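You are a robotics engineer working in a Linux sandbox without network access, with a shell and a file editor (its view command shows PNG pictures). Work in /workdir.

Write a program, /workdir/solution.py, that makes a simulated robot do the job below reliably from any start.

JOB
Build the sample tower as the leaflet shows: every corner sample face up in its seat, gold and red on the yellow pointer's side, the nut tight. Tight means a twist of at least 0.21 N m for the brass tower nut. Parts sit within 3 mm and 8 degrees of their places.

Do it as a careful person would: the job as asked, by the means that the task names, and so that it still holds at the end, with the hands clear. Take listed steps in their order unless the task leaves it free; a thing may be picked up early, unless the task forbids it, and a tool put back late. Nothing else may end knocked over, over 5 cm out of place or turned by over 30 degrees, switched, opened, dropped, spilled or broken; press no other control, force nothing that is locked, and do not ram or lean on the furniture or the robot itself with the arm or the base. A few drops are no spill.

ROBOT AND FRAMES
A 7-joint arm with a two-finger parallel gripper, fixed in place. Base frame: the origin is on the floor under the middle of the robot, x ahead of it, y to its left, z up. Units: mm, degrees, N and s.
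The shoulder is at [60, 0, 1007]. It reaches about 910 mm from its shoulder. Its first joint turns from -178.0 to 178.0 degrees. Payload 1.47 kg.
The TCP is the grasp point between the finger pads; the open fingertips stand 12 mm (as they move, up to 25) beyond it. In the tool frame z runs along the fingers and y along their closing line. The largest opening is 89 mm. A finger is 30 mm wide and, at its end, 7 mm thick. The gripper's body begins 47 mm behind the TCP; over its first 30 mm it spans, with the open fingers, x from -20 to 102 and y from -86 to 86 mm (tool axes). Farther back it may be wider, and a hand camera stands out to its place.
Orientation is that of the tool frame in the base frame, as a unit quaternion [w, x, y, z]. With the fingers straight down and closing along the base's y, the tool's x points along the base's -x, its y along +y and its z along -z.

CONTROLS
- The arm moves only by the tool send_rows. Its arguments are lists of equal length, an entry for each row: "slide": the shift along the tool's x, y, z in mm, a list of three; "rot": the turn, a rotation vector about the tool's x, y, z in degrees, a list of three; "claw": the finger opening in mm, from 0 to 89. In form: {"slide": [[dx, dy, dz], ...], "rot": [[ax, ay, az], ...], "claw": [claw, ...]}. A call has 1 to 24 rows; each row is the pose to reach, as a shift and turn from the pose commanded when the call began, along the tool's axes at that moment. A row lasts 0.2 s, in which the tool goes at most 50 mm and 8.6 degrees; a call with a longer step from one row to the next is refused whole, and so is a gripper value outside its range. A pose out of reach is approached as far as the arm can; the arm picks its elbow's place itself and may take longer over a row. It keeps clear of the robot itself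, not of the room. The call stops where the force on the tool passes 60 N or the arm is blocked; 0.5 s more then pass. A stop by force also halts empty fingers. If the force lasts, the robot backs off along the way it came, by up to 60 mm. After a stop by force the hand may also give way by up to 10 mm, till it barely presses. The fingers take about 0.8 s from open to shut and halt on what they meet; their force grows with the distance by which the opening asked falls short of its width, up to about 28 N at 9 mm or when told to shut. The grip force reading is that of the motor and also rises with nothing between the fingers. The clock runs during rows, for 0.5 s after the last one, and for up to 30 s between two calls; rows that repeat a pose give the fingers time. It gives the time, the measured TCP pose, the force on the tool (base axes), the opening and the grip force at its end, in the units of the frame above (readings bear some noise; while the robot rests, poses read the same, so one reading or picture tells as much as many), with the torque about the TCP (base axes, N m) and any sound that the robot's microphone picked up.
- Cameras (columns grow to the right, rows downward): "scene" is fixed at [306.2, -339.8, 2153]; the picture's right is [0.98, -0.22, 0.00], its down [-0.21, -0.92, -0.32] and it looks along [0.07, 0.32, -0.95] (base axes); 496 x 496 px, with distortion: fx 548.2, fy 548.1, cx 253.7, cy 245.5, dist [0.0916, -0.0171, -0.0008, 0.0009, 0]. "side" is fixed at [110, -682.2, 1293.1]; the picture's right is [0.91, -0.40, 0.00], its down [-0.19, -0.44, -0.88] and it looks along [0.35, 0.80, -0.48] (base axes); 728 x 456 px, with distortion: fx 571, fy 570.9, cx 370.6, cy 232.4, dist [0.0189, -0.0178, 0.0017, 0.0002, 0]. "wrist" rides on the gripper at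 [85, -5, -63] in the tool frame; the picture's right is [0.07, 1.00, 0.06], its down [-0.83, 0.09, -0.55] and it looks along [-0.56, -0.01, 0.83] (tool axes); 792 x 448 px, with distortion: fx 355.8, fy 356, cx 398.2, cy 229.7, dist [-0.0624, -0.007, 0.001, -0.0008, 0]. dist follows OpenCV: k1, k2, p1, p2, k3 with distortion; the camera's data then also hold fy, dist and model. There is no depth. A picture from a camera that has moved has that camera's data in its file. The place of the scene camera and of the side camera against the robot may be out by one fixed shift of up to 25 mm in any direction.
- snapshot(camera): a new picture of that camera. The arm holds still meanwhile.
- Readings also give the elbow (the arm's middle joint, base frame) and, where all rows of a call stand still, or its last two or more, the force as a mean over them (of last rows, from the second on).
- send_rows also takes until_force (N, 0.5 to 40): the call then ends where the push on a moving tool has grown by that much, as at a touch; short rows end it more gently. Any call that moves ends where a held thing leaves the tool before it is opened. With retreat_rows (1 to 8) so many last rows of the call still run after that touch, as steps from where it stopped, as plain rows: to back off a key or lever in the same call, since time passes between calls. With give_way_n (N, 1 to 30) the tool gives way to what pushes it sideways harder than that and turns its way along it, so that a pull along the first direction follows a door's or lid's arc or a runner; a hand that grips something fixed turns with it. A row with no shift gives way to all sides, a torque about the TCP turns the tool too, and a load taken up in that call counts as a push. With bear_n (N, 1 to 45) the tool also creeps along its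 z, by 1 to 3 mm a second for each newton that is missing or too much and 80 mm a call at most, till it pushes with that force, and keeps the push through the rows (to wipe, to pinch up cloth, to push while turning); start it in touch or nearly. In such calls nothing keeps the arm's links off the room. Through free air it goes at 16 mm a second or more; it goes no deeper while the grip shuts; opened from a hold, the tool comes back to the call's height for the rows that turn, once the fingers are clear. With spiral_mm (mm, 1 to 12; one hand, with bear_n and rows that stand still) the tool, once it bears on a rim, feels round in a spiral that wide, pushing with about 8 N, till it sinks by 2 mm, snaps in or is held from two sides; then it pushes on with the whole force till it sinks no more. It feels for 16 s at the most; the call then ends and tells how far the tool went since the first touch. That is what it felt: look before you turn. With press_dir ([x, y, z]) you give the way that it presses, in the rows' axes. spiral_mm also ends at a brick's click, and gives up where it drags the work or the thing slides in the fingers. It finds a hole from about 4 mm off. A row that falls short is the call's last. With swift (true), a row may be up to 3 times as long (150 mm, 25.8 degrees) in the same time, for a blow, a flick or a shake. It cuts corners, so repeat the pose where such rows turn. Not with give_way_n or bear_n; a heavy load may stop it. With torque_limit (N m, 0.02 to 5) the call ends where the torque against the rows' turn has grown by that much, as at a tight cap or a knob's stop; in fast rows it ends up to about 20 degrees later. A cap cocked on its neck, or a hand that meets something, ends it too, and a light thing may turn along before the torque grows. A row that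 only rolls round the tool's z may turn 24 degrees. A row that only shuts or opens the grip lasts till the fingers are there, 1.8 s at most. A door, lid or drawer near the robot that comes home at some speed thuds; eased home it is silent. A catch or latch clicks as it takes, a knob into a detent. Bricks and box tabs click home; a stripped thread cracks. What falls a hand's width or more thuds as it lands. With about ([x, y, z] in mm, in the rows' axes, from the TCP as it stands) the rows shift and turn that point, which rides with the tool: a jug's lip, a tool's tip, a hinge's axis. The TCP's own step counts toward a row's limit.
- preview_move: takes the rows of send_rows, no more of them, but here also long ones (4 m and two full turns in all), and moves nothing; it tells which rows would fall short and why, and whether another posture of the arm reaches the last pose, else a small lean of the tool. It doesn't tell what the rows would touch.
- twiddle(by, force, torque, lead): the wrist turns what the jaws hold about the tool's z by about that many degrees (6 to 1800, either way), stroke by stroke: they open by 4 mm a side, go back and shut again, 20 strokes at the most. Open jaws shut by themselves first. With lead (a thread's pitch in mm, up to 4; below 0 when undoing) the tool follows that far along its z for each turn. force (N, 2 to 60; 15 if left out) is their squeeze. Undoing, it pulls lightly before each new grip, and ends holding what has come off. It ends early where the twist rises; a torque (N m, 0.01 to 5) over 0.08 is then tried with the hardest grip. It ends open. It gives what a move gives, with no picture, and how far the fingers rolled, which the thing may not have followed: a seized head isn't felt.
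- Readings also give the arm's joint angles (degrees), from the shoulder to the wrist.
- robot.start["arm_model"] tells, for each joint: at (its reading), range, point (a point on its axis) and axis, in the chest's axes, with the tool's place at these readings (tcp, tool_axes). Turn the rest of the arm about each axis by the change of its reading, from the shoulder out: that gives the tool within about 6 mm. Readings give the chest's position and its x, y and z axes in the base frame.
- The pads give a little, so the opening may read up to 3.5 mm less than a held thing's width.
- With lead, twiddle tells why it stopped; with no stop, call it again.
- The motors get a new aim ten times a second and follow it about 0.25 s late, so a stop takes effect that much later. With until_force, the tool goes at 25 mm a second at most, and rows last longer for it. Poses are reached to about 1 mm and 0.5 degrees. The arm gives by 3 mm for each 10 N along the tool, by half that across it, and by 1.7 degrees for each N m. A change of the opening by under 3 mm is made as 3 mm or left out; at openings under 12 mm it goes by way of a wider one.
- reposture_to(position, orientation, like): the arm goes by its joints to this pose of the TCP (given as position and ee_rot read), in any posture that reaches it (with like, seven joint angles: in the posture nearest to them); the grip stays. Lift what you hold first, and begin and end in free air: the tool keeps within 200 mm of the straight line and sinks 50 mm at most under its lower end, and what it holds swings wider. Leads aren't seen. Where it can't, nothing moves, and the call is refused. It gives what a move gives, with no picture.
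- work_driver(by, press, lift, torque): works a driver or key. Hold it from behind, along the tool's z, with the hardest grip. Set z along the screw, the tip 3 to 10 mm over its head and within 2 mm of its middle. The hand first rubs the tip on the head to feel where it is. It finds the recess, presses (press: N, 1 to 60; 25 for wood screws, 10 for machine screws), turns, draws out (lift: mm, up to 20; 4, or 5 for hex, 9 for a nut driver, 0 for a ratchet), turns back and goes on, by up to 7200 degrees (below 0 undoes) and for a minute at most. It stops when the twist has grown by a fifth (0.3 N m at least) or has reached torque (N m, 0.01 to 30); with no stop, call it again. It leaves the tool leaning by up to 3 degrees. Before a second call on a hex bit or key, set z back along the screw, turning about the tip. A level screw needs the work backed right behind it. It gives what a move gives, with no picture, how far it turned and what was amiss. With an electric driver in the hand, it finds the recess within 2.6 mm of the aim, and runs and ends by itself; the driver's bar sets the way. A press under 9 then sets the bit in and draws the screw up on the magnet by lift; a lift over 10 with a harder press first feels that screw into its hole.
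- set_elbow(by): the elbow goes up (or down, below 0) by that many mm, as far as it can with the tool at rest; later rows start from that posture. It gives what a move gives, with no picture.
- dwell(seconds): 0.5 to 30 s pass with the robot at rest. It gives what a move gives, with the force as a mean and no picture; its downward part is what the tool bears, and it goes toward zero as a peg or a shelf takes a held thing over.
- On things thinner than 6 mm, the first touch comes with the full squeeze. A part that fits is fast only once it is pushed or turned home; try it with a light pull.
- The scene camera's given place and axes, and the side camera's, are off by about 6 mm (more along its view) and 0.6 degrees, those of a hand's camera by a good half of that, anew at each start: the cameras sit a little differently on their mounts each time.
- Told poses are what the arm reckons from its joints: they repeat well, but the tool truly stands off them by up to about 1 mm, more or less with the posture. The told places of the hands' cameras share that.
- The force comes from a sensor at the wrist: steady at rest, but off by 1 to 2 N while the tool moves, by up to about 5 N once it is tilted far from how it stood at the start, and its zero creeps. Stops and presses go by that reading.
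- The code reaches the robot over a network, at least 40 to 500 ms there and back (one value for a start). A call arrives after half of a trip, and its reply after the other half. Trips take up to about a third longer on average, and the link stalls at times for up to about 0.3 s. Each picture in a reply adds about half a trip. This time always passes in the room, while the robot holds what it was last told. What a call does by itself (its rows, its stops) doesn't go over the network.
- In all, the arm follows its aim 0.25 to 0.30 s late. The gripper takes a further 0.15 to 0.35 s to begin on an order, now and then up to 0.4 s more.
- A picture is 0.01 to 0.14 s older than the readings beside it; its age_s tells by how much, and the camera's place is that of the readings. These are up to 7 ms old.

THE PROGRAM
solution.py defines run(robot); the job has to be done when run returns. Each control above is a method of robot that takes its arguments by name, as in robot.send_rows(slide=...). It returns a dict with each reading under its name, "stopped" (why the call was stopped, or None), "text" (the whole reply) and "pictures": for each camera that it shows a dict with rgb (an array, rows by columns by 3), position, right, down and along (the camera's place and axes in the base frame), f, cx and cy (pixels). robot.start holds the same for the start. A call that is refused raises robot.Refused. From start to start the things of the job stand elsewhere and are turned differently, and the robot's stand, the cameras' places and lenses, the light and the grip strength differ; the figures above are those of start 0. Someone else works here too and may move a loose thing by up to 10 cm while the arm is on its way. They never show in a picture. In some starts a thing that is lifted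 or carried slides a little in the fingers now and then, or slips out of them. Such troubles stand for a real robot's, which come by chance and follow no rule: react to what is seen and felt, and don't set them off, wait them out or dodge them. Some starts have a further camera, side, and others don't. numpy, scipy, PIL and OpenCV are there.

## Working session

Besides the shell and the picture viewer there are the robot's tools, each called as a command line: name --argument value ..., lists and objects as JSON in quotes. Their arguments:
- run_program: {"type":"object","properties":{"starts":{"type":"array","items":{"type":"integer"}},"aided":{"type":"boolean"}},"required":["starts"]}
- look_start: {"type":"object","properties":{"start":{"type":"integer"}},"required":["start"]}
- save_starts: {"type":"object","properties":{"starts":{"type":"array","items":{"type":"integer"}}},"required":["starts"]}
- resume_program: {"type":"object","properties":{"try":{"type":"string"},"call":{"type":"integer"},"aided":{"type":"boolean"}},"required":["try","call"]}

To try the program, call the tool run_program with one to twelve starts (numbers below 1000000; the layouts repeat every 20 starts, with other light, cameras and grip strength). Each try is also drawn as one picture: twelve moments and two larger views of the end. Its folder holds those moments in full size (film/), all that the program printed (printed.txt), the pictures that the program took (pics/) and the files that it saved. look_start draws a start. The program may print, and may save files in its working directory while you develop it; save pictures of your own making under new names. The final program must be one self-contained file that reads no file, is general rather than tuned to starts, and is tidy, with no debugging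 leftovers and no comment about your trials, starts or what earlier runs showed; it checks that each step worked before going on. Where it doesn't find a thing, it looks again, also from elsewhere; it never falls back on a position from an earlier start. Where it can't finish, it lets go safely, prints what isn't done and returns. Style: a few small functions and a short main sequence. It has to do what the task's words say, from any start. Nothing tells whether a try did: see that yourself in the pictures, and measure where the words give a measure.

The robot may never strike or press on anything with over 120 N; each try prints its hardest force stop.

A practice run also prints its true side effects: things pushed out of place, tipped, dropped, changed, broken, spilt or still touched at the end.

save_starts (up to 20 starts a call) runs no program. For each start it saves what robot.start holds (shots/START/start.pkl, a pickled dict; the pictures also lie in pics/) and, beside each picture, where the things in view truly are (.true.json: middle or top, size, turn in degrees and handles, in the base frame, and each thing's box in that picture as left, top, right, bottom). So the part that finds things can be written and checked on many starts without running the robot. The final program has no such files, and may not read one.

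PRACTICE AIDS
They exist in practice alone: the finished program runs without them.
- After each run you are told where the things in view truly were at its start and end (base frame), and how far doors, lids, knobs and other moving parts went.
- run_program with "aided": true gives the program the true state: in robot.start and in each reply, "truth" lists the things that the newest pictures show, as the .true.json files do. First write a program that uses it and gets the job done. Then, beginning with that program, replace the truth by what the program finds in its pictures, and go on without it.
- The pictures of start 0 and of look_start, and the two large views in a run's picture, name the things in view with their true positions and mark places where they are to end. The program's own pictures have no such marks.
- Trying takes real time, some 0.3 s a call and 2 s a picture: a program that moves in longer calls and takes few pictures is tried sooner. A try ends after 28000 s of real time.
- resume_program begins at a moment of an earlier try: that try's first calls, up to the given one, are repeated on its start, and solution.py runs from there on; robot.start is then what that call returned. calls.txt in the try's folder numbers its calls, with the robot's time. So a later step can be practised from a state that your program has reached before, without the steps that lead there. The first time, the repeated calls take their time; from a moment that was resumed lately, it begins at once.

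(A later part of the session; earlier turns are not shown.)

```bash
cd /workdir && cat src/g_plan.py src/h_bench.py
```

```text
# ---------------------------------------------------------------- choosing grasps

LEANS = {"sleeve": [35], "tier": [35], "sample": [0], "header": [0, -20, 20], "nut": [0]}   # 35 lets the rod pass the gripper
REGRASP_LEANS = [quarter + lean for quarter in range(0, 360, 90) for lean in (0, 25, 40, 50, 65)]

Grasp = collections.namedtuple("Grasp", "cost start hold width goal", defaults=[None] * 4)    # hold: the hand in the part's frame


def hand_boxes(opening):
    """Fingers, body, cable box, camera and wrist."""
    return np.array(finger_boxes(opening) + [
        ((-22, -52, -77), (22, 52, -47)), ((-36, -52, -150), (36, 52, -77)), ((-56, -21, -128), (0, 21, -89)),
        ((0, -26, -125), (102, 26, -70)), ((0, -26, -125), (115, 26, -84)), ((-55, -55, -300), (55, 55, -150))])


def clearance(hand, boxes, points):
    """The least distance from the points to the boxes that ride on the hand; below zero inside."""
    local = apply(inv(hand), points)
    local = local[((local > boxes[:, 0].min(0) - 30) & (local < boxes[:, 1].max(0) + 30)).all(1), None]
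    out = np.maximum(boxes[:, 0] - local, local - boxes[:, 1])
    return (np.linalg.norm(out.clip(0), axis=-1) + out.max(-1).clip(None, 0)).min(initial=30.0)


def lowest(hand, boxes):
    return hand[2, 3] + (boxes * hand[2, :3]).min(1).sum(1).min()


def grips(kind):
    """Where a part can be held: (frame between the pads, its y along their closing line; width; cost)."""
    if kind.form == "sample":
        length, width, _ = np.array(SAMPLES[kind.size]) * kind.scale
        side, inner = (length - width) / 2, length / 2 - width - 18.5
        ways = [(shift(inner, side, 8.5), 0, width, 1), (shift(side, inner, 8.5), 90, width, 1),
                (shift(0, side, 8.5), 90, length, 0), (shift(side, 0, 8.5), 0, length, 0)]
    else:
        heights, width, step = {"tier": ([16], 2 * HUB, 90), "header": ([17], 20.7, 180),
                                "sleeve": ([12.5, 17], 24.6, 15), "nut": ([8], 29.6, 15)}[kind.form]
        ways = [(shift(z=height * kind.scale), angle, width * kind.scale, cost)
                for cost, height in enumerate(heights) for angle in range(0, 180, step)]
    if kind.form == "sleeve":
        ways.append((shift(z=kind.height / 2) @ turn(Y * -90), 90, kind.height, 0))
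    if kind.form == "header":
        ways.append((shift(z=kind.height / 2), 90, 68 * kind.scale, 2))
    return [(frame @ turn(Z * (angle + flip)), width, cost) for frame, angle, width, cost in ways for flip in (0, 180)]


def deepest(aims, floors, width):
    """The shift from the pads' aim to the TCP that takes a part deepest, the fingertips above the floors."""
    def depth(aside):
        return min([9] + [(aim[2, 3] - floor - 16 * abs(aim[2, 0]) - aside * aim[2, 0]) / -aim[2, 2]
                          for aim, floor in zip(aims, floors)])

    aside = max((0, 3, -3, 6, -6, 8, -8), key=lambda aside: depth(aside) - 0.055 * aside ** 2)
    return shift(-aside, 0, depth(aside) - fingertip(width)), depth(aside)


class Planner:
    """Rates poses of the hand among obstacles; the lower the cost the better."""

    def __init__(self, arm, obstacles, clutter, level):
        self.arm, self.obstacles, self.clutter, self.level, self.known = arm, obstacles, clutter, level, {}

    def room(self, hand, opening):
        boxes = hand_boxes(opening)
        return clearance(hand, boxes, self.obstacles[self.obstacles[:, 2] > lowest(hand, boxes) - 0.8])

    def cost(self, hand, opening):
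        key = (hand.round(2) + 0.0).tobytes(), opening
            self.known[key] = self.rate(hand, opening)

    def rate(self, hand, opening):
        joints = self.arm.posture(hand)
        if joints is None or abs(joints[6]) > 170 or abs(joints[4]) > 110 or joints[5] < 10 or joints[3] < 35:
            return np.inf
        forearm = np.linspace(*self.arm.forward(joints)[2][[3, 5]], 12)
        over_rod = np.linalg.norm(forearm - self.obstacles[self.obstacles[:, 2].argmax()], axis=1).min()
        return (np.interp(self.room(hand, opening), (-20, -2, 0, 2, 6, 15), (200, 30, 5, 1.5, 0.2, 0))
                + np.interp(clearance(hand, hand_boxes(opening), self.clutter), (-50, 0, 15, 30), (40, 4, 0.5, 0))
                + 30 * ramp(over_rod, 95, 60) ** 2 + 2 * ramp(abs(joints[6]), 110, 170) ** 2
                + 2 * ramp(joints[5], 20, 10) + ramp(joints[3], 135, 170) + ramp(joints[3], 50, 35))

    def finger_floor(self, kind, pose):
        """How low the fingertips may go beside a part."""
        bottom = apply(pose, kind.blob.corners)[:, 2].min()
        if kind.form == "tier":
            return pose[2, 3] + PLATE * kind.scale + 1.8
        return bottom + (FENCE_TOP * kind.scale + 1 if kind.form == "sample" and bottom > self.level + 25 else 2.5)

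    def takes(self, part, goal, leans):
        """The ways to pick a part up that can leave it in the goal's attitude, with these leans of the hand against it."""
        kind, slant, found = part.kind, 0.1 + np.radians(apart(part.pose, levelled(part).pose)[1]), []
        for twin, (frame, width, cost), lean in itertools.product(kind.twins, grips(kind), leans):
            start, aim = part.pose @ twin, frame @ turn(Y * lean) @ FINGERS_DOWN
            aims = start @ aim, goal @ aim
            if all(at[2, 2] < -0.5 and at[2, 0] > -0.69 and abs(at[2, 1]) < slant for at in aims):
                back, depth = deepest(aims, [self.finger_floor(kind, pose) for pose in (start, goal)], width)
                if depth > -2 and clearance(aim @ back, hand_boxes(width + 2), kind.blob.points) > 0:
                    cost += 8 * ramp(depth, 2, -2) + 0.3 * (lean != leans[0]) + self.descent(start @ aim @ back, width + 6, 38)
                    found.append(Grasp(cost, start, aim @ back, width))
        return sorted((take for take in found if take.cost < 40), key=lambda take: take.cost)

    def descent(self, hand, opening, drop):
        return max(self.cost(hand, opening), self.cost(raised(hand, drop), opening))

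    def best(self, takes, goals, drop):
        """The best of these ways to bring a part down on one of the goals from so far above it."""
        best = Grasp(np.inf)
        for take, goal in itertools.product(takes, goals):
            if take.cost < best.cost:
                roll = self.arm.polar(goal @ take.hold)[3] - self.arm.polar(take.start @ take.hold)[3]
                cost = take.cost + self.descent(goal @ take.hold, take.width + 4, drop) + 0.002 * abs(roll)
                best = take._replace(cost=cost, goal=goal) if cost < best.cost else best
        return best


# ---------------------------------------------------------------- the bench: what stands where

LOOKOUTS = ((78, 500), (55, 640), (45, 440), (25, 620), (15, 420), (-5, 600), (-15, 440), (-45, 420))   # azimuth, radius
SIDES = ((-60, 0, 0), (60, 0, 0), (0, 0, 0), (-110, 0, 0), (110, 0, 0),                                 # heading, lean, squint
         (0, -15, 23), (0, -15, -23), (0, -30, 23), (0, -30, -23))


def top_floor(tower):
    """The top tier and what is on it."""
    tiers = [k for k, thing in enumerate(tower) if thing.kind.form == "tier"]
    return tower[tiers[-1]:] if tiers else []


def tower_move(tower, views, spread, start=np.eye(4), screens=()):
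    """How the tower has moved from where it is believed to be, and how well that fits the views."""
    tower = [Thing(thing.kind, start @ thing.pose) for thing in tower]
    move, support = refit_together(tower[:1] + top_floor(tower), views, spread, shift(*tower[0].pose[:3, 3]), tower + list(screens))
    return move @ start, support


class Bench:
    """The arm, the loose parts, the tower so far, and the part in the hand (posed in the tool's frame)."""

    def __init__(self, robot):
        self.arm, self.table, self.kit = Arm(robot), None, make_kit(1.015)
        self.loose, self.doubtful, self.tower, self.lost_at = [], [], [], []
        self.held, self.grasp, self.tight = None, None, False
        self.clutter = self.ledge = np.zeros((0, 3))

    @property
    def needed(self):
        return [self.kit[name] for name in STEPS[len(self.tower[1:]):]]

    def obstacles(self, without=None):
        return np.vstack([thing.points for thing in self.loose + self.tower if thing is not without] + [self.ledge])

    def planner(self, without=None):
        return Planner(self.arm, self.obstacles(without), self.clutter, self.table.level)

    # ---- moving about

    def route(self, goal, opening):
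        """Poses that lead over a goal, clear of the parts and well clear of the rod; a held part stays low."""
        def safe_height(pose):
            for height in np.arange(0, 300, 15) + (min(pose[2, 3], low) if self.held else pose[2, 3]):
                hand = arm.drawn_in(raised(pose, height - pose[2, 3]))
                if clearance(hand, boxes, obstacles) > 19 and clearance(hand, boxes, self.clutter) > leeway:
                    break
            return height

        arm, obstacles, boxes = self.arm, self.obstacles()[::3], hand_boxes(opening)
        if self.held:
            boxes = np.r_[boxes, [(self.held.points.min(0), self.held.points.max(0))]]
        if self.tower and not (self.held and self.held.kind.form == "sample"):
            berth = np.mgrid[-100:101:25, -100:101:25, 15:191:25].reshape(3, -1).T * self.tower[0].kind.scale
            obstacles = np.r_[obstacles, apply(self.tower[0].pose, berth[np.hypot(*berth.T[:2]) < 105])]
        low = min(arm.pose[2, 3], goal[2, 3])
        leeway = min(15, *(clearance(pose, boxes, self.clutter) for pose in (arm.pose, goal))) - 10
        poses = [arm.pose] + arm.arc(arm.pose, goal, 0.6 if self.held else 1.0)
        heights = ndimage.maximum_filter1d([safe_height(pose) for pose in poses], 3)
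        heights[[0, -1]] = np.maximum(heights[[0, -1]], (arm.pose[2, 3], goal[2, 3]))
        heights = np.minimum(np.maximum.accumulate(heights), np.maximum.accumulate(heights[::-1])[::-1])
        if self.held: say('  route', (heights - heights[0]).round().astype(int), heights[0] - arm.pose[2, 3], leeway)  #D
        return [arm.pose] + [arm.drawn_in(raised(pose, height - pose[2, 3])) for pose, height in zip(poses, heights)]

    def travel(self, goal, claw=None):
        """Goes over to a pose and comes down on it gently."""
        arm, way = self.arm, self.route(goal, max(self.arm.opening, claw or 0))
        stopped = arm.follow([row for a, b in itertools.pairwise(way) for row in line(a, b, 45)], claw)["stopped"]
        if not stopped and max(apart(arm.pose, way[-1])) < 5 and apart(arm.pose, goal)[0] > 3:
            stopped = arm.move(goal, until_force=10)["stopped"]
        if stopped or max(apart(arm.pose, goal)) > 5:
            raise Trouble(f"the arm did not get where it should ({stopped})")

    def go_to_lookout(self, azimuth, radius):
        self.travel(hand_at(self.arm.shoulder + apply(turn(Z * azimuth), (radius, 0, 78)), azimuth, -30), 89)
        self.arm.straighten()

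    def stand_back(self):
        self.go_to_lookout(bearing(self.arm.pose[:3, 3] - self.arm.shoulder), 400)

    # ---- looking

    def overview(self, offset=0):
        """Views of the whole table from high up."""
        views = []
        for azimuth, radius in LOOKOUTS:
            self.go_to_lookout(azimuth + offset, radius + 4 * offset)
            views.append(self.arm.look())
        return views

    def viewpoints(self, point, sides, distance):
        """Free poses from which the camera faces a point, each as near to that distance as may be."""
        planner, poses = self.planner(), []
        for heading, lean, squint in sides:
            hand = hand_at((0, 0, 0), heading + bearing(point - self.arm.shoulder), lean)
            gaze = hand @ self.arm.mount @ turn(Y * squint)
            tries = (shift(*point - apply(gaze, Z * (distance + extra))) @ hand for extra in (0, 40, 80, 130))
            poses += itertools.islice((p for p in tries if planner.cost(p, 89) < 1.5 and planner.room(p, 89) > 25), 1)
        return poses

    def look_from(self, poses):
        views, poses = [], sorted(poses, key=lambda pose: self.arm.polar(pose)[3] * np.sign(self.arm.joints[6]))
        for pose in poses:
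            self.travel(pose, 89)
            views.append(self.arm.look())
        return views

    def views_of(self, point, count=2, distance=210):
        """Looks at a point from near by, and from sides as different as can be reached."""
        def merit(poses):
            rays = [(pose @ self.arm.mount)[:3, 3] - point for pose in poses]
            angle = min(np.linalg.norm(swing(*pair)) for pair in itertools.combinations(rays, 2))
            return min(angle, 45) - sum(0.1 * np.linalg.norm(ray) + 25 * (unit(ray)[2] > 0.97) for ray in rays)

        poses = self.viewpoints(point, SIDES, distance)
        return self.look_from(max(itertools.combinations(poses, count), key=merit, default=poses))

    def tops(self, views, level=None):
        return [TopView(view, self.table, level) for view in views]

    def survey(self):
        """Finds the table, the foot and the parts, and calibrates the camera and the kit's size on a tier."""
        arm, views = self.arm, []
        for offset in (0, 10, -10):
            views += self.overview(offset)
            self.table = Table(views, arm.shoulder)
            tiers = find_things(self.tops(views), [self.kit[size + " tier"] for size in SIZES])
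            if len(tiers) > 1:
                self.table.learn(views, tiers)
                foot = max((top.foot_guess(self.kit["foot"]) for top in self.tops(views)), key=lambda guess: guess.score)
                if foot.score > 0.2:
                    break
        else:
            raise Trouble("the foot and the tiers were not found")
        self.loose, self.tower = tiers, [foot]
        self.clutter = self.table.clutter(self.tops(views), tiers + [foot])
        self.calibrate(min(tiers, key=lambda tier: abs(np.linalg.norm((tier.middle - arm.shoulder)[:2]) - 450)), views)
        foot, *tiers = [refit(Thing(self.kit[t.kind.name], t.pose), views, (4, 4, 4, 0, 0, 3)) for t in [foot] + tiers]
        tops = self.tops(views)
        samples = find_things(tops[::-1], [kind for kind in self.needed if kind.form == "sample"], tiers + [foot])
        parts = find_things(tops, [kind for kind in self.needed if not kind.size], samples + tiers + [foot])
        self.loose, self.tower = tiers + parts + samples, [foot]
        self.clutter = self.table.clutter(tops, self.loose + self.tower)
        self.table.learn_mats([tiers + parts, samples])
        say('found', len(self.loose), [(t.kind.name, round(float(t.score), 2)) for t in self.loose if t.score < .74], keep('survey', views, self.loose))  #D

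    def calibrate(self, tier, far_views):
        views = [view for view in far_views if view.shows(tier.points).mean() > 0.7]
        poses = self.viewpoints(tier.middle, ((-120, 0, 0), (120, 0, 0), (0, -30, 20)), 250)
        poses += self.viewpoints(tier.middle, ((-90, -30, 0), (-60, 0, 0), (0, 0, -15), (60, 0, 0), (90, 20, 0)), 185)
        close = self.look_from(poses)
        error, seen, scale = self_calibrate(tier, views + close)
        say("cal", len(close), error, "%.3f" % scale, seen.score, 'f', close[0].focal[0], self.arm.mount[:3, 3], keep("cal", close, [seen]))  #D
        self.arm.mount_error[:], self.kit, self.table.level = error, make_kit(scale), seen.pose[2, 3]
        self.scale = scale  #D

    def update(self, tops, lost):
        self.loose = find_things(tops, self.needed, self.tower + self.doubtful, self.loose, lost)

    def inspect(self, point, lost=None):
        """Looks closely round a point, on the table or on the top tier, and brings the map up to date there."""
        views, floor = self.views_of(point), top_floor(self.tower)
        if floor and point[2] > floor[0].pose[2, 3]:
            tops, kind = self.tops(views, floor[0].pose[2, 3] + PLATE), self.needed[0]
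            there = [thing for thing in self.loose if coincide(thing, floor[0], 0.3)]
            found = [thing for thing in find_things(tops, [kind], floor[1:], there, lost) if coincide(thing, floor[0], 0.3)]
            self.loose = found + [thing for thing in self.loose if thing not in there]
        else:
            tops, grid = self.tops(views), level_grid(point[:2] - 90, 60, 3.0, self.table.level)
            self.update(tops, lost)
            votes = sum((top.sample(top.uncovered(self.loose) * (0.3 - top.masks["table"]), grid) for top in tops), np.zeros((60, 60)))
            self.ledge = grid[ndimage.binary_opening(votes > 0, iterations=2)]          # a mat stands above the bare top
        say(' inspect', point, len(self.loose), '/', len(self.needed), keep('inspect', views, self.loose))  #D

    def measure(self, kind):
        """Looks closely at the likeliest part of this kind on the map; returns it if it is there."""
        for _ in range(3):
            guess = max((t for t in self.loose if t.kind is kind), key=lambda t: t.score - 0.001 * tilt(t.pose), default=None)
            if guess is None:
                break
            self.inspect(guess.middle, kind if tilt(guess.pose) > 45 else None)
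            self.loose = [thing for thing in self.loose if thing is not guess]
            for thing in self.loose:
                if thing.kind is kind and np.linalg.norm(thing.middle - guess.middle) < 40:
                    say('! weak ' * bool(thing.score < .7) + kind.name, 'at', thing.pose[:3, 3], 'tilt', tilt(thing.pose), thing.score)  #D
                    return thing
            say('! not there', kind.name, guess.middle)  #D
        return None

    def search(self, kind):
        """Looks for a part where it was lost, then all over the table and round the tower; yields after each look."""
        while self.lost_at:
            point = self.lost_at.pop(0)
            if sum(thing.kind is kind and thing.score > 0.7 for thing in self.loose) < self.needed.count(kind):
                self.inspect(point, kind)
        yield
        for offset in (-5, 5):
            say('! overview for', kind.name)  #D
            yield self.update(self.tops(self.overview(offset)), kind)
            for tier in top_floor(self.tower)[:1]:
                yield self.inspect(tier.middle + 6 * offset * Y, kind)
            for angle in range(0, 360, 120):
                yield self.inspect(apply(self.tower[0].pose @ turn(Z * (angle + 6 * offset)), (130, 0, 10)), kind)

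    def locate(self, kind):
        """Finds a loose part of this kind; takes one that fits poorly only if there is no better."""
        self.doubtful = []
        for _ in self.search(kind):
            part = self.measure(kind)
            if part and part.score > 0.7:
                return part
            if part:
                self.loose.remove(part)
                self.doubtful.append(part)
        self.loose, self.doubtful = self.loose + self.doubtful, []
        part = self.measure(kind)
        if not part:
            raise Trouble(f"the {kind.name} was not found")
        return part

    def measure_tower(self, count=2, newcomers=()):
        """Measures the tower, with or without these parts, searching for it if it has been moved; returns the views."""
        def best(views, spread, starts):
            moves = [tower_move(tower, views, spread, start) for tower in towers for start in starts]
            return max(moves, key=lambda move: move[1])

        towers = [self.tower + list(newcomers)] + [self.tower] * len(newcomers)
        for attempt in range(4):
            foot, top = towers[0][0].pose, towers[0][-1].pose
            views = self.views_of(apply(foot, Z * max(110, (top - foot)[2, 3])), count, 230 + 40 * attempt)
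            move, support = best(views, (2, 2, 0.5 if towers[0][1:] else 2, 0, 0, 1.5), [np.eye(4)])
            supports = [best([view], (0.7, 0.7, 0.5, 0, 0, 0.3), [move])[1] for view in views]
            say('  tower', six(inv(foot) @ move @ foot), *supports, keep('tower', views, [Thing(t.kind, move @ t.pose) for t in self.tower[:1] + top_floor(towers[0])]))  #D
            if min(supports) < 0.5:
                starts = [shift(x, y) for x in range(-100, 101, 20) for y in range(-100, 101, 20) if np.hypot(x, y) < 115]
                move, support = best(views[-1:], (8, 8, 0, 0, 0, 8), starts)
                say('! tower search', six(inv(foot) @ move @ foot), support)  #D
            for thing in towers[0] if support > 0.4 else ():
                thing.pose = move @ thing.pose
            if min(supports) >= 0.5:
                return views
        raise Trouble("the tower was not found")
```

```bash
cd /workdir && cat src/a_geom.py src/b_shape.py src/c_parts.py src/f_arm.py
```

```text
"""Builds the sample tower: three rounds of sleeve, tier and four corner samples, then header and nut.

Units are mm, degrees and N. A pose is a 4x4 matrix in the robot's base frame.
"""
import collections
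import itertools

import cv2
import numpy as np
from scipy import ndimage, optimize
from scipy.spatial import cKDTree

X, Y, Z = np.eye(3)
FINGERS_DOWN = np.diag([1.0, -1.0, -1.0, 1.0])


class Trouble(Exception):
    """A step did not work out."""


# ---------------------------------------------------------------- poses

def wrap(angle, period=360.0):
    return (angle + period / 2) % period - period / 2


def unit(v):
    return v / np.maximum(np.linalg.norm(v, axis=-1, keepdims=True), 1e-9)


def shift(x=0.0, y=0.0, z=0.0):
    pose = np.eye(4)
    pose[:3, 3] = x, y, z
    return pose


def turn(rotvec):
    pose = np.eye(4)
    pose[:3, :3] = cv2.Rodrigues(np.radians(np.asarray(rotvec, float)))[0]
    return pose


def rotvec(pose):
    return np.degrees(cv2.Rodrigues(np.ascontiguousarray(pose[:3, :3]))[0].ravel())


def nudge(six):
    """A pose from a shift and a rotation vector."""
    return shift(*six[:3]) @ turn(six[3:6])


def raised(pose, by):
    return shift(z=by) @ pose


def inv(pose):
    return np.linalg.inv(pose)


def apply(pose, points):
    return np.asarray(points, float) @ pose[:3, :3].T + pose[:3, 3]


def bearing(v):
    return np.degrees(np.arctan2(v[1], v[0]))


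def swing(a, b):
    """The shortest turn that takes direction a to direction b, as a rotation vector."""
    axis = np.cross(a, b)
    return unit(axis) * np.degrees(np.arctan2(np.linalg.norm(axis), np.dot(a, b)))


def tilt(pose):
    return np.degrees(np.arccos(np.clip(pose[2, 2], -1, 1)))


def apart(a, b):
    """Distance and angle between two poses."""
    return np.linalg.norm(a[:3, 3] - b[:3, 3]), np.linalg.norm(rotvec(inv(a) @ b))


def hand_at(point, heading, lean=0.0):
    """Tool pose, fingers down, its camera on the heading's side; a positive lean lowers the camera."""
    return shift(*point) @ turn(Z * heading) @ turn(Y * lean) @ FINGERS_DOWN


# ---------------------------------------------------------------- shapes

def prism(outline, low, high, hole=False):
    """A loft (rings, hole) that stands on a counter-clockwise outline."""
    return [np.c_[outline, np.full(len(outline), z)] for z in (low, high)], hole


def mitre(profile, corner, length):
    """An L-shaped loft: its outer corner at (corner, corner), its profile as (way in from outside, height)."""
    side, z = corner - np.array(profile)[:, 0], np.array(profile)[:, 1]
    end = np.full(len(z), corner - length)
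    return [np.c_[side, end, z], np.c_[side, side, z], np.c_[end, side, z]], False


def rectangle(x0, x1, y0, y1):
    return np.array([(x0, y0), (x1, y0), (x1, y1), (x0, y1)], float)


def square(half):
    return rectangle(-half, half, -half, half)


def circle(radius, count=36):
    angles = np.arange(count) * 2 * np.pi / count
    return radius * np.c_[np.cos(angles), np.sin(angles)]


def loft_edges(rings, hole):
    """The edges of a loft as (start, end, normal of one face, normal of the other)."""
    ahead = [np.roll(ring, -1, 0) for ring in rings]
    sides = [unit(np.cross(ahead[k] - rings[k], rings[k + 1] - rings[k])) for k in range(len(rings) - 1)]
    last = unit(rings[-1] - rings[-2])
    if hole:
        return [(rings[-1], ahead[-1], last, -last)]
    edges = [(rings[0], ahead[0], sides[0], unit(rings[0] - rings[1])), (rings[-1], ahead[-1], sides[-1], last)]
    return edges + [(rings[k], rings[k + 1], side, np.roll(side, 1, 0)) for k, side in enumerate(sides)]


class Shape:
    """A polyhedral model made of lofts, with points spread along its edges."""

    def __init__(self, lofts, spacing=2.0):
        self.faces = []
        for rings, hole in lofts:
            if not hole:
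                self.faces += [rings[0], rings[-1]]
                for a, b in zip(rings, rings[1:]):
                    self.faces += list(np.stack([a, np.roll(a, -1, 0), np.roll(b, -1, 0), b], 1))
        self.corners = np.vstack(self.faces)
        quads = np.array([face for face in self.faces if len(face) == 4])
        self.quad_normals = unit(np.cross(quads[:, 2] - quads[:, 0], quads[:, 3] - quads[:, 1]))
        self.quad_levels = (self.quad_normals * quads[:, 0]).sum(1)
        self.quads = quads
        edges = np.concatenate([np.stack(e, 1) for loft in lofts for e in loft_edges(*loft)])
        counts = np.maximum(1, np.linalg.norm(edges[:, 1] - edges[:, 0], axis=1) // spacing).astype(int)
        self.share = np.concatenate([(np.arange(n) + 1.0) / (n + 1) for n in counts])
        self.counts = counts
        edges = np.repeat(edges, counts, 0)
        self.points = edges[:, 0] + self.share[:, None] * (edges[:, 1] - edges[:, 0])
        self.tangents = unit(edges[:, 1] - edges[:, 0])
        self.normals = edges[:, 2:]

    def hides(self, eye, points):
        """Which points lie behind this shape, seen from the eye."""
        rays = points - eye
        spokes = self.quads - eye
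        sides = rays @ np.cross(spokes, np.roll(spokes, -1, 1)).reshape(-1, 3).T > 0
        within = sides.reshape(len(rays), -1, 4).sum(2) % 4 == 0
        eye_side = np.sign(self.quad_normals @ eye - self.quad_levels)
        return (within & ((points @ self.quad_normals.T - self.quad_levels) * eye_side < -0.1)).any(1)

    def outline(self, eye):
        """Indices of the edge points that show from the eye, and which of them are mere creases."""
        front = (self.normals * (eye - self.points)[:, None]).sum(2) > 0
        crease = front.all(1) & ((self.normals[:, 0] * self.normals[:, 1]).sum(1) < 0.3)
        shown = np.flatnonzero(crease | (front[:, 0] != front[:, 1]))
        shown = shown[~self.hides(eye, self.points[shown])]
        return shown, crease[shown]


# ---------------------------------------------------------------- the kit (sizes before scaling)

STACK_STEP = 22.8                      # height of a sleeve, and of a tier with its hub
PLATE, FENCE_TOP, HUB = 5.7, 4.6, 12.3
FOOT_RADIUS, FOOT_RIM, FOOT_TOP, ROD_SHOULDER, ROD_TOP = 66.5, 10.0, 16.7, 179.5, 189.8
HEADER_HEIGHT, NUT_HEIGHT, PITCH = 26.5, 14.4, 1.5
SIZES = ("large", "medium", "small")
TIERS = {"large": (81.4, 44.4, 58.45), "medium": (66.2, 36.4, 46.95), "small": (51.9, 28.4, 36.5)}
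SAMPLES = {"large": (68.6, 22.6, 17.0), "medium": (55.2, 18.9, 16.0), "small": (41.9, 15.1, 15.1)}
SEAT_TURNS = {"white": 180, "blue": 90, "red": 0, "gold": 270}     # from the corner left of the pointer
STEPS = [name for size in SIZES for name in ["sleeve", f"{size} tier"] + [f"{size} {colour} sample" for colour in SEAT_TURNS]]
STEPS += ["header", "nut"]
OTHER_RESTS = {"sleeve": [Y * 90], "header": [X * 90], "sample": [X * -90, Y * 90, X * 180]}


def tier_lofts(half, fence_length, block):
    fence = mitre([(0, 0), (2.6, 0), (2.6, 3.0), (1.8, 4.2), (-0.2, FENCE_TOP)], half, fence_length)[0]
    stop = [np.c_[rectangle(block - 13.25, block - cut, block - 13.25, block - cut), [z] * 4]
            for cut, z in ((0, 0), (0, 2.5), (1.25, FENCE_TOP))]
    seats = [([apply(shift(z=PLATE) @ turn(Z * angle), ring) for ring in rings], False)
             for angle in SEAT_TURNS.values() for rings in (fence, stop)]
    return [prism(square(half), 0, PLATE), prism(square(HUB), PLATE, STACK_STEP),
            prism(square(5.0), 0, STACK_STEP, hole=True)] + seats


def sample_lofts(length, w, h):
    moulding = [(0, 0), (w - 3.8, 0), (w - 3.8, 5.4), (w, 5.4), (w, 0.71 * h), (0.82 * w, 0.86 * h),
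                (0.5 * w, 0.83 * h), (0.27 * w, 0.98 * h), (0.1 * w, h), (0, 0.89 * h)]
    return [mitre(moulding, length / 2, length)]


def foot_lofts():
    """The foot, its pointer along x, the square rod and the stud."""
    return [prism(circle(FOOT_RADIUS, 72), 0, FOOT_RIM), prism(np.array([(59, -14.7), (95.5, 0), (59, 14.7)]), 0, 12.3),
            prism(square(4.75), FOOT_TOP, ROD_SHOULDER), prism(circle(3.4, 16), ROD_SHOULDER, ROD_TOP)]


class Kind:
    """A kind of part: its form, colour, size class, and the turn after which it looks the same."""

    def __init__(self, form, colour, period, lofts, scale, size=None):
        self.form, self.colour, self.period, self.scale, self.size = form, colour, period, scale, size
        self.name = " ".join(word for word in (size, colour if form == "sample" else None, form) if word)
        lofts = [([ring * scale for ring in rings], hole) for rings, hole in lofts]
        self.shape, self.blob = Shape(lofts, 3.0 if form in ("tier", "foot") else 2.0), Shape(lofts[:1])
        self.height = self.shape.corners[:, 2].max()
        self.radius = np.linalg.norm(self.blob.corners[:, :2], axis=1).max()
        self.rests = [(np.eye(4), period)] + [(self.laid(turn(way)), 360) for way in OTHER_RESTS.get(form, ())]
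        self.twins = [np.eye(4)] + [shift(z=self.height) @ turn(X * 180)] * (form == "sleeve")

    def laid(self, attitude):
        corners = apply(attitude, self.blob.corners)
        return shift(*-(corners.min(0) + corners.max(0))[:2] / 2, -corners[:, 2].min()) @ attitude

    def alike(self, a, b, distance, angle):
        """Whether two poses of this kind of part are much the same, allowing for its symmetry."""
        change, middle = inv(a) @ b, Z * self.height / 2
        lean = min(tilt(change), 180 - tilt(change)) if self.form == "sleeve" else tilt(change)
        twist = abs(wrap(bearing(change[:2, 0]), self.period)) if self.period else 0
        return np.linalg.norm(apply(change, middle) - middle) < distance and max(lean, twist) < angle


def make_kit(scale):
    nut = [np.c_[circle(r), [z] * 36] for r, z in ((14.8, 0), (14.8, 12.8), (13.8, NUT_HEIGHT))]
    sleeve = [prism(circle(12.3), 0, STACK_STEP), prism(circle(6.95), 0, STACK_STEP, hole=True)]
    header = [prism(rectangle(-34, 34, -10.35, 10.35), 0, HEADER_HEIGHT), prism(square(5), 0, HEADER_HEIGHT, hole=True)]
    kinds = [Kind("foot", "slate", 0, foot_lofts(), scale), Kind("sleeve", "black", 0, sleeve, scale),
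             Kind("header", "green", 180, header, scale), Kind("nut", "brass", 0, [(nut, False)], scale)]
    for size in SIZES:
        kinds.append(Kind("tier", "wood", 90, tier_lofts(*TIERS[size]), scale, size))
        kinds += [Kind("sample", colour, 360, sample_lofts(*SAMPLES[size]), scale, size) for colour in SEAT_TURNS]
    return {kind.name: kind for kind in kinds}


# ---------------------------------------------------------------- the arm

WRIST = 247.0          # from the TCP back to the wrist
WRIST_OFFSET = 76.0    # from there across to the forearm's end
REACH = 645.0          # from the shoulder to the forearm's end


def split(pose):
    """A tool pose's heading, and its lean as a rotation vector in the heading's axes."""
    lean = swing(Z, -pose[:3, 2])
    heading = bearing((turn(-lean) @ pose)[:3, 0])
    return heading, apply(turn(-Z * heading), lean)


def between(a, b, share):
    pose = a @ turn(rotvec(inv(a) @ b) * share)
    pose[:3, 3] += (b - a)[:3, 3] * share
    return pose


def line(start, end, step=40.0):
    distance, angle = apart(start, end)
    count = int(max(distance / step, angle / 7.2)) + 1
    return [between(start, end, k / count) for k in range(1, count + 1)]


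class Arm:
    """The robot, commanded by poses in the base frame."""

    def __init__(self, robot):
        self.robot = robot
        self.model = {key: np.array(value) for key, value in robot.start["arm_model"].items()}
        self.chest = np.array(robot.start["chest position"])
        self.shoulder = self.chest + self.model["point"][0]
        self.mount_error = np.zeros(6)
        self.claw = min(89.0, robot.start["gripper_width"])
        self.note(robot.start)
        self.mount = inv(self.pose) @ self.look().told

    def note(self, reply):
        w, *v = reply["ee_rot"]
        self.pose = shift(*reply["position"]) @ turn(unit(np.array(v)) * 2 * np.degrees(np.arctan2(np.linalg.norm(v), w)))
        self.force, self.torque = np.array(reply["ft_force"]), np.array(reply["torque"])
        self.opening, self.joints, self.reply = reply["gripper_width"], np.array(reply["joint angles"]), reply
        return reply

    def look(self):
        picture = self.robot.snapshot(camera="wrist")["pictures"]["wrist"]
        return View(picture, self.pose, self.opening, self.mount_error)

    def forward(self, joints):
        """The tool's pose, and the joints' axes and places, at these joint angles."""
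        pose, axes, points = shift(*self.chest), [], []
        for axis, point, angle in zip(self.model["axis"], self.model["point"], joints - self.model["at"]):
            axes.append(pose[:3, :3] @ axis)
            points.append(apply(pose, point))
            pose = pose @ shift(*point) @ turn(axis * angle) @ shift(*-point)
        pose = pose @ shift(*self.model["tcp"])
        pose[:3, :3] = pose[:3, :3] @ self.model["tool_axes"].T
        return pose, np.array(axes), np.array(points)

    def stretch(self, pose):
        x, y, z = apply(inv(pose), self.shoulder)
        return np.hypot(z + WRIST, np.hypot(x, y) - WRIST_OFFSET)

    def drawn_in(self, pose):
        """The pose, brought nearer at the same height if it is beyond easy reach."""
        inward = unit((self.shoulder - apply(pose, -WRIST * Z)) * (1, 1, 0))
        return shift(*inward * 1.2 * max(0, self.stretch(pose) - REACH + 10)) @ pose

    def posture(self, pose):
        """Joint angles that reach the pose with the elbow straight up, or None."""
        if not 170 < self.stretch(pose) < REACH:
            return None
        azimuth, _, _, heading = self.polar(pose)[:4]
        joints, free = np.array([azimuth, 15, 0, 95, 0, 70, -heading]), [0, 1, 3, 4, 5, 6]
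        for _ in range(30):
            at, axes, points = self.forward(joints)
            miss = np.r_[(pose - at)[:3, 3] / 300, np.radians(rotvec(pose @ inv(at)))]
            if np.abs(miss).max() < 2e-3:
                return wrap(joints)
            rates = np.c_[np.cross(axes, at[:3, 3] - points) / 300, axes][free]
            step = np.degrees(np.linalg.solve(rates @ rates.T + 1e-4 * np.eye(6), rates @ miss))
            joints[free] += step * min(1, 25 / np.abs(step).max())
        return None

    def polar(self, pose):
        """A pose as the wrist's azimuth and radius, the TCP's height, heading against azimuth, and lean."""
        wrist = apply(pose, -WRIST * Z) - self.shoulder
        heading, lean = split(pose)
        return np.r_[bearing(wrist), np.hypot(*wrist[:2]), pose[2, 3], wrap(heading - bearing(wrist)), lean]

    def unpolar(self, polar):
        azimuth, radius, height, heading = polar[:4]
        pose = shift(*self.shoulder) @ turn(Z * azimuth) @ shift(radius) @ turn(Z * heading) @ turn(polar[4:])
        pose = pose @ FINGERS_DOWN @ shift(z=WRIST)
        pose[2, 3] = height
        return pose

    def arc(self, start, end, turned_by=1.0):
        """Rows that swing round the shoulder, keep the last joint in range and have turned by that share of the way."""
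        def poses(shares):
            return [self.unpolar(a + (b - a) * np.r_[[s] * 3, [min(1, s / turned_by)] * 4]) for s in shares]

        a, b = self.polar(start), self.polar(end)
        for polar, joints in ((a, self.joints), (b, self.posture(end))):
            if joints is not None:
                polar[3] = wrap(polar[3] + joints[6]) - joints[6]
        shares = np.linspace(0, 1, 21)
        rows = np.cumsum([0] + [max(np.divide(apart(*pair), (40, 7))) for pair in itertools.pairwise(poses(shares))])
        return poses(np.interp(np.linspace(0, rows[-1], int(rows[-1]) + 2)[1:], rows, shares))

    def follow(self, poses, claw=None, **options):
        self.claw = self.claw if claw is None else float(claw)
        for first in range(0, len(poses), 24):
            rows = [inv(self.pose) @ pose for pose in poses[first:first + 24]]
            reply = self.note(self.robot.send_rows(slide=[row[:3, 3].tolist() for row in rows],
                                                   rot=[rotvec(row).tolist() for row in rows],
                                                   claw=[self.claw] * len(rows), **options))
            if reply["stopped"] or max(apart(self.pose, poses[first + len(rows) - 1])) > 4:
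                break
        return reply

    def move(self, end, claw=None, step=40.0, **options):
        return self.follow(line(self.pose, end, step), claw, **options)

    def straighten(self):
        """Brings the elbow back on top if it has swung aside."""
        joints = self.posture(self.pose)
        if abs(self.joints[2]) > 15 and joints is not None:
            self.note(self.robot.reposture_to(position=self.reply["position"], orientation=self.reply["ee_rot"], like=joints.tolist()))
```

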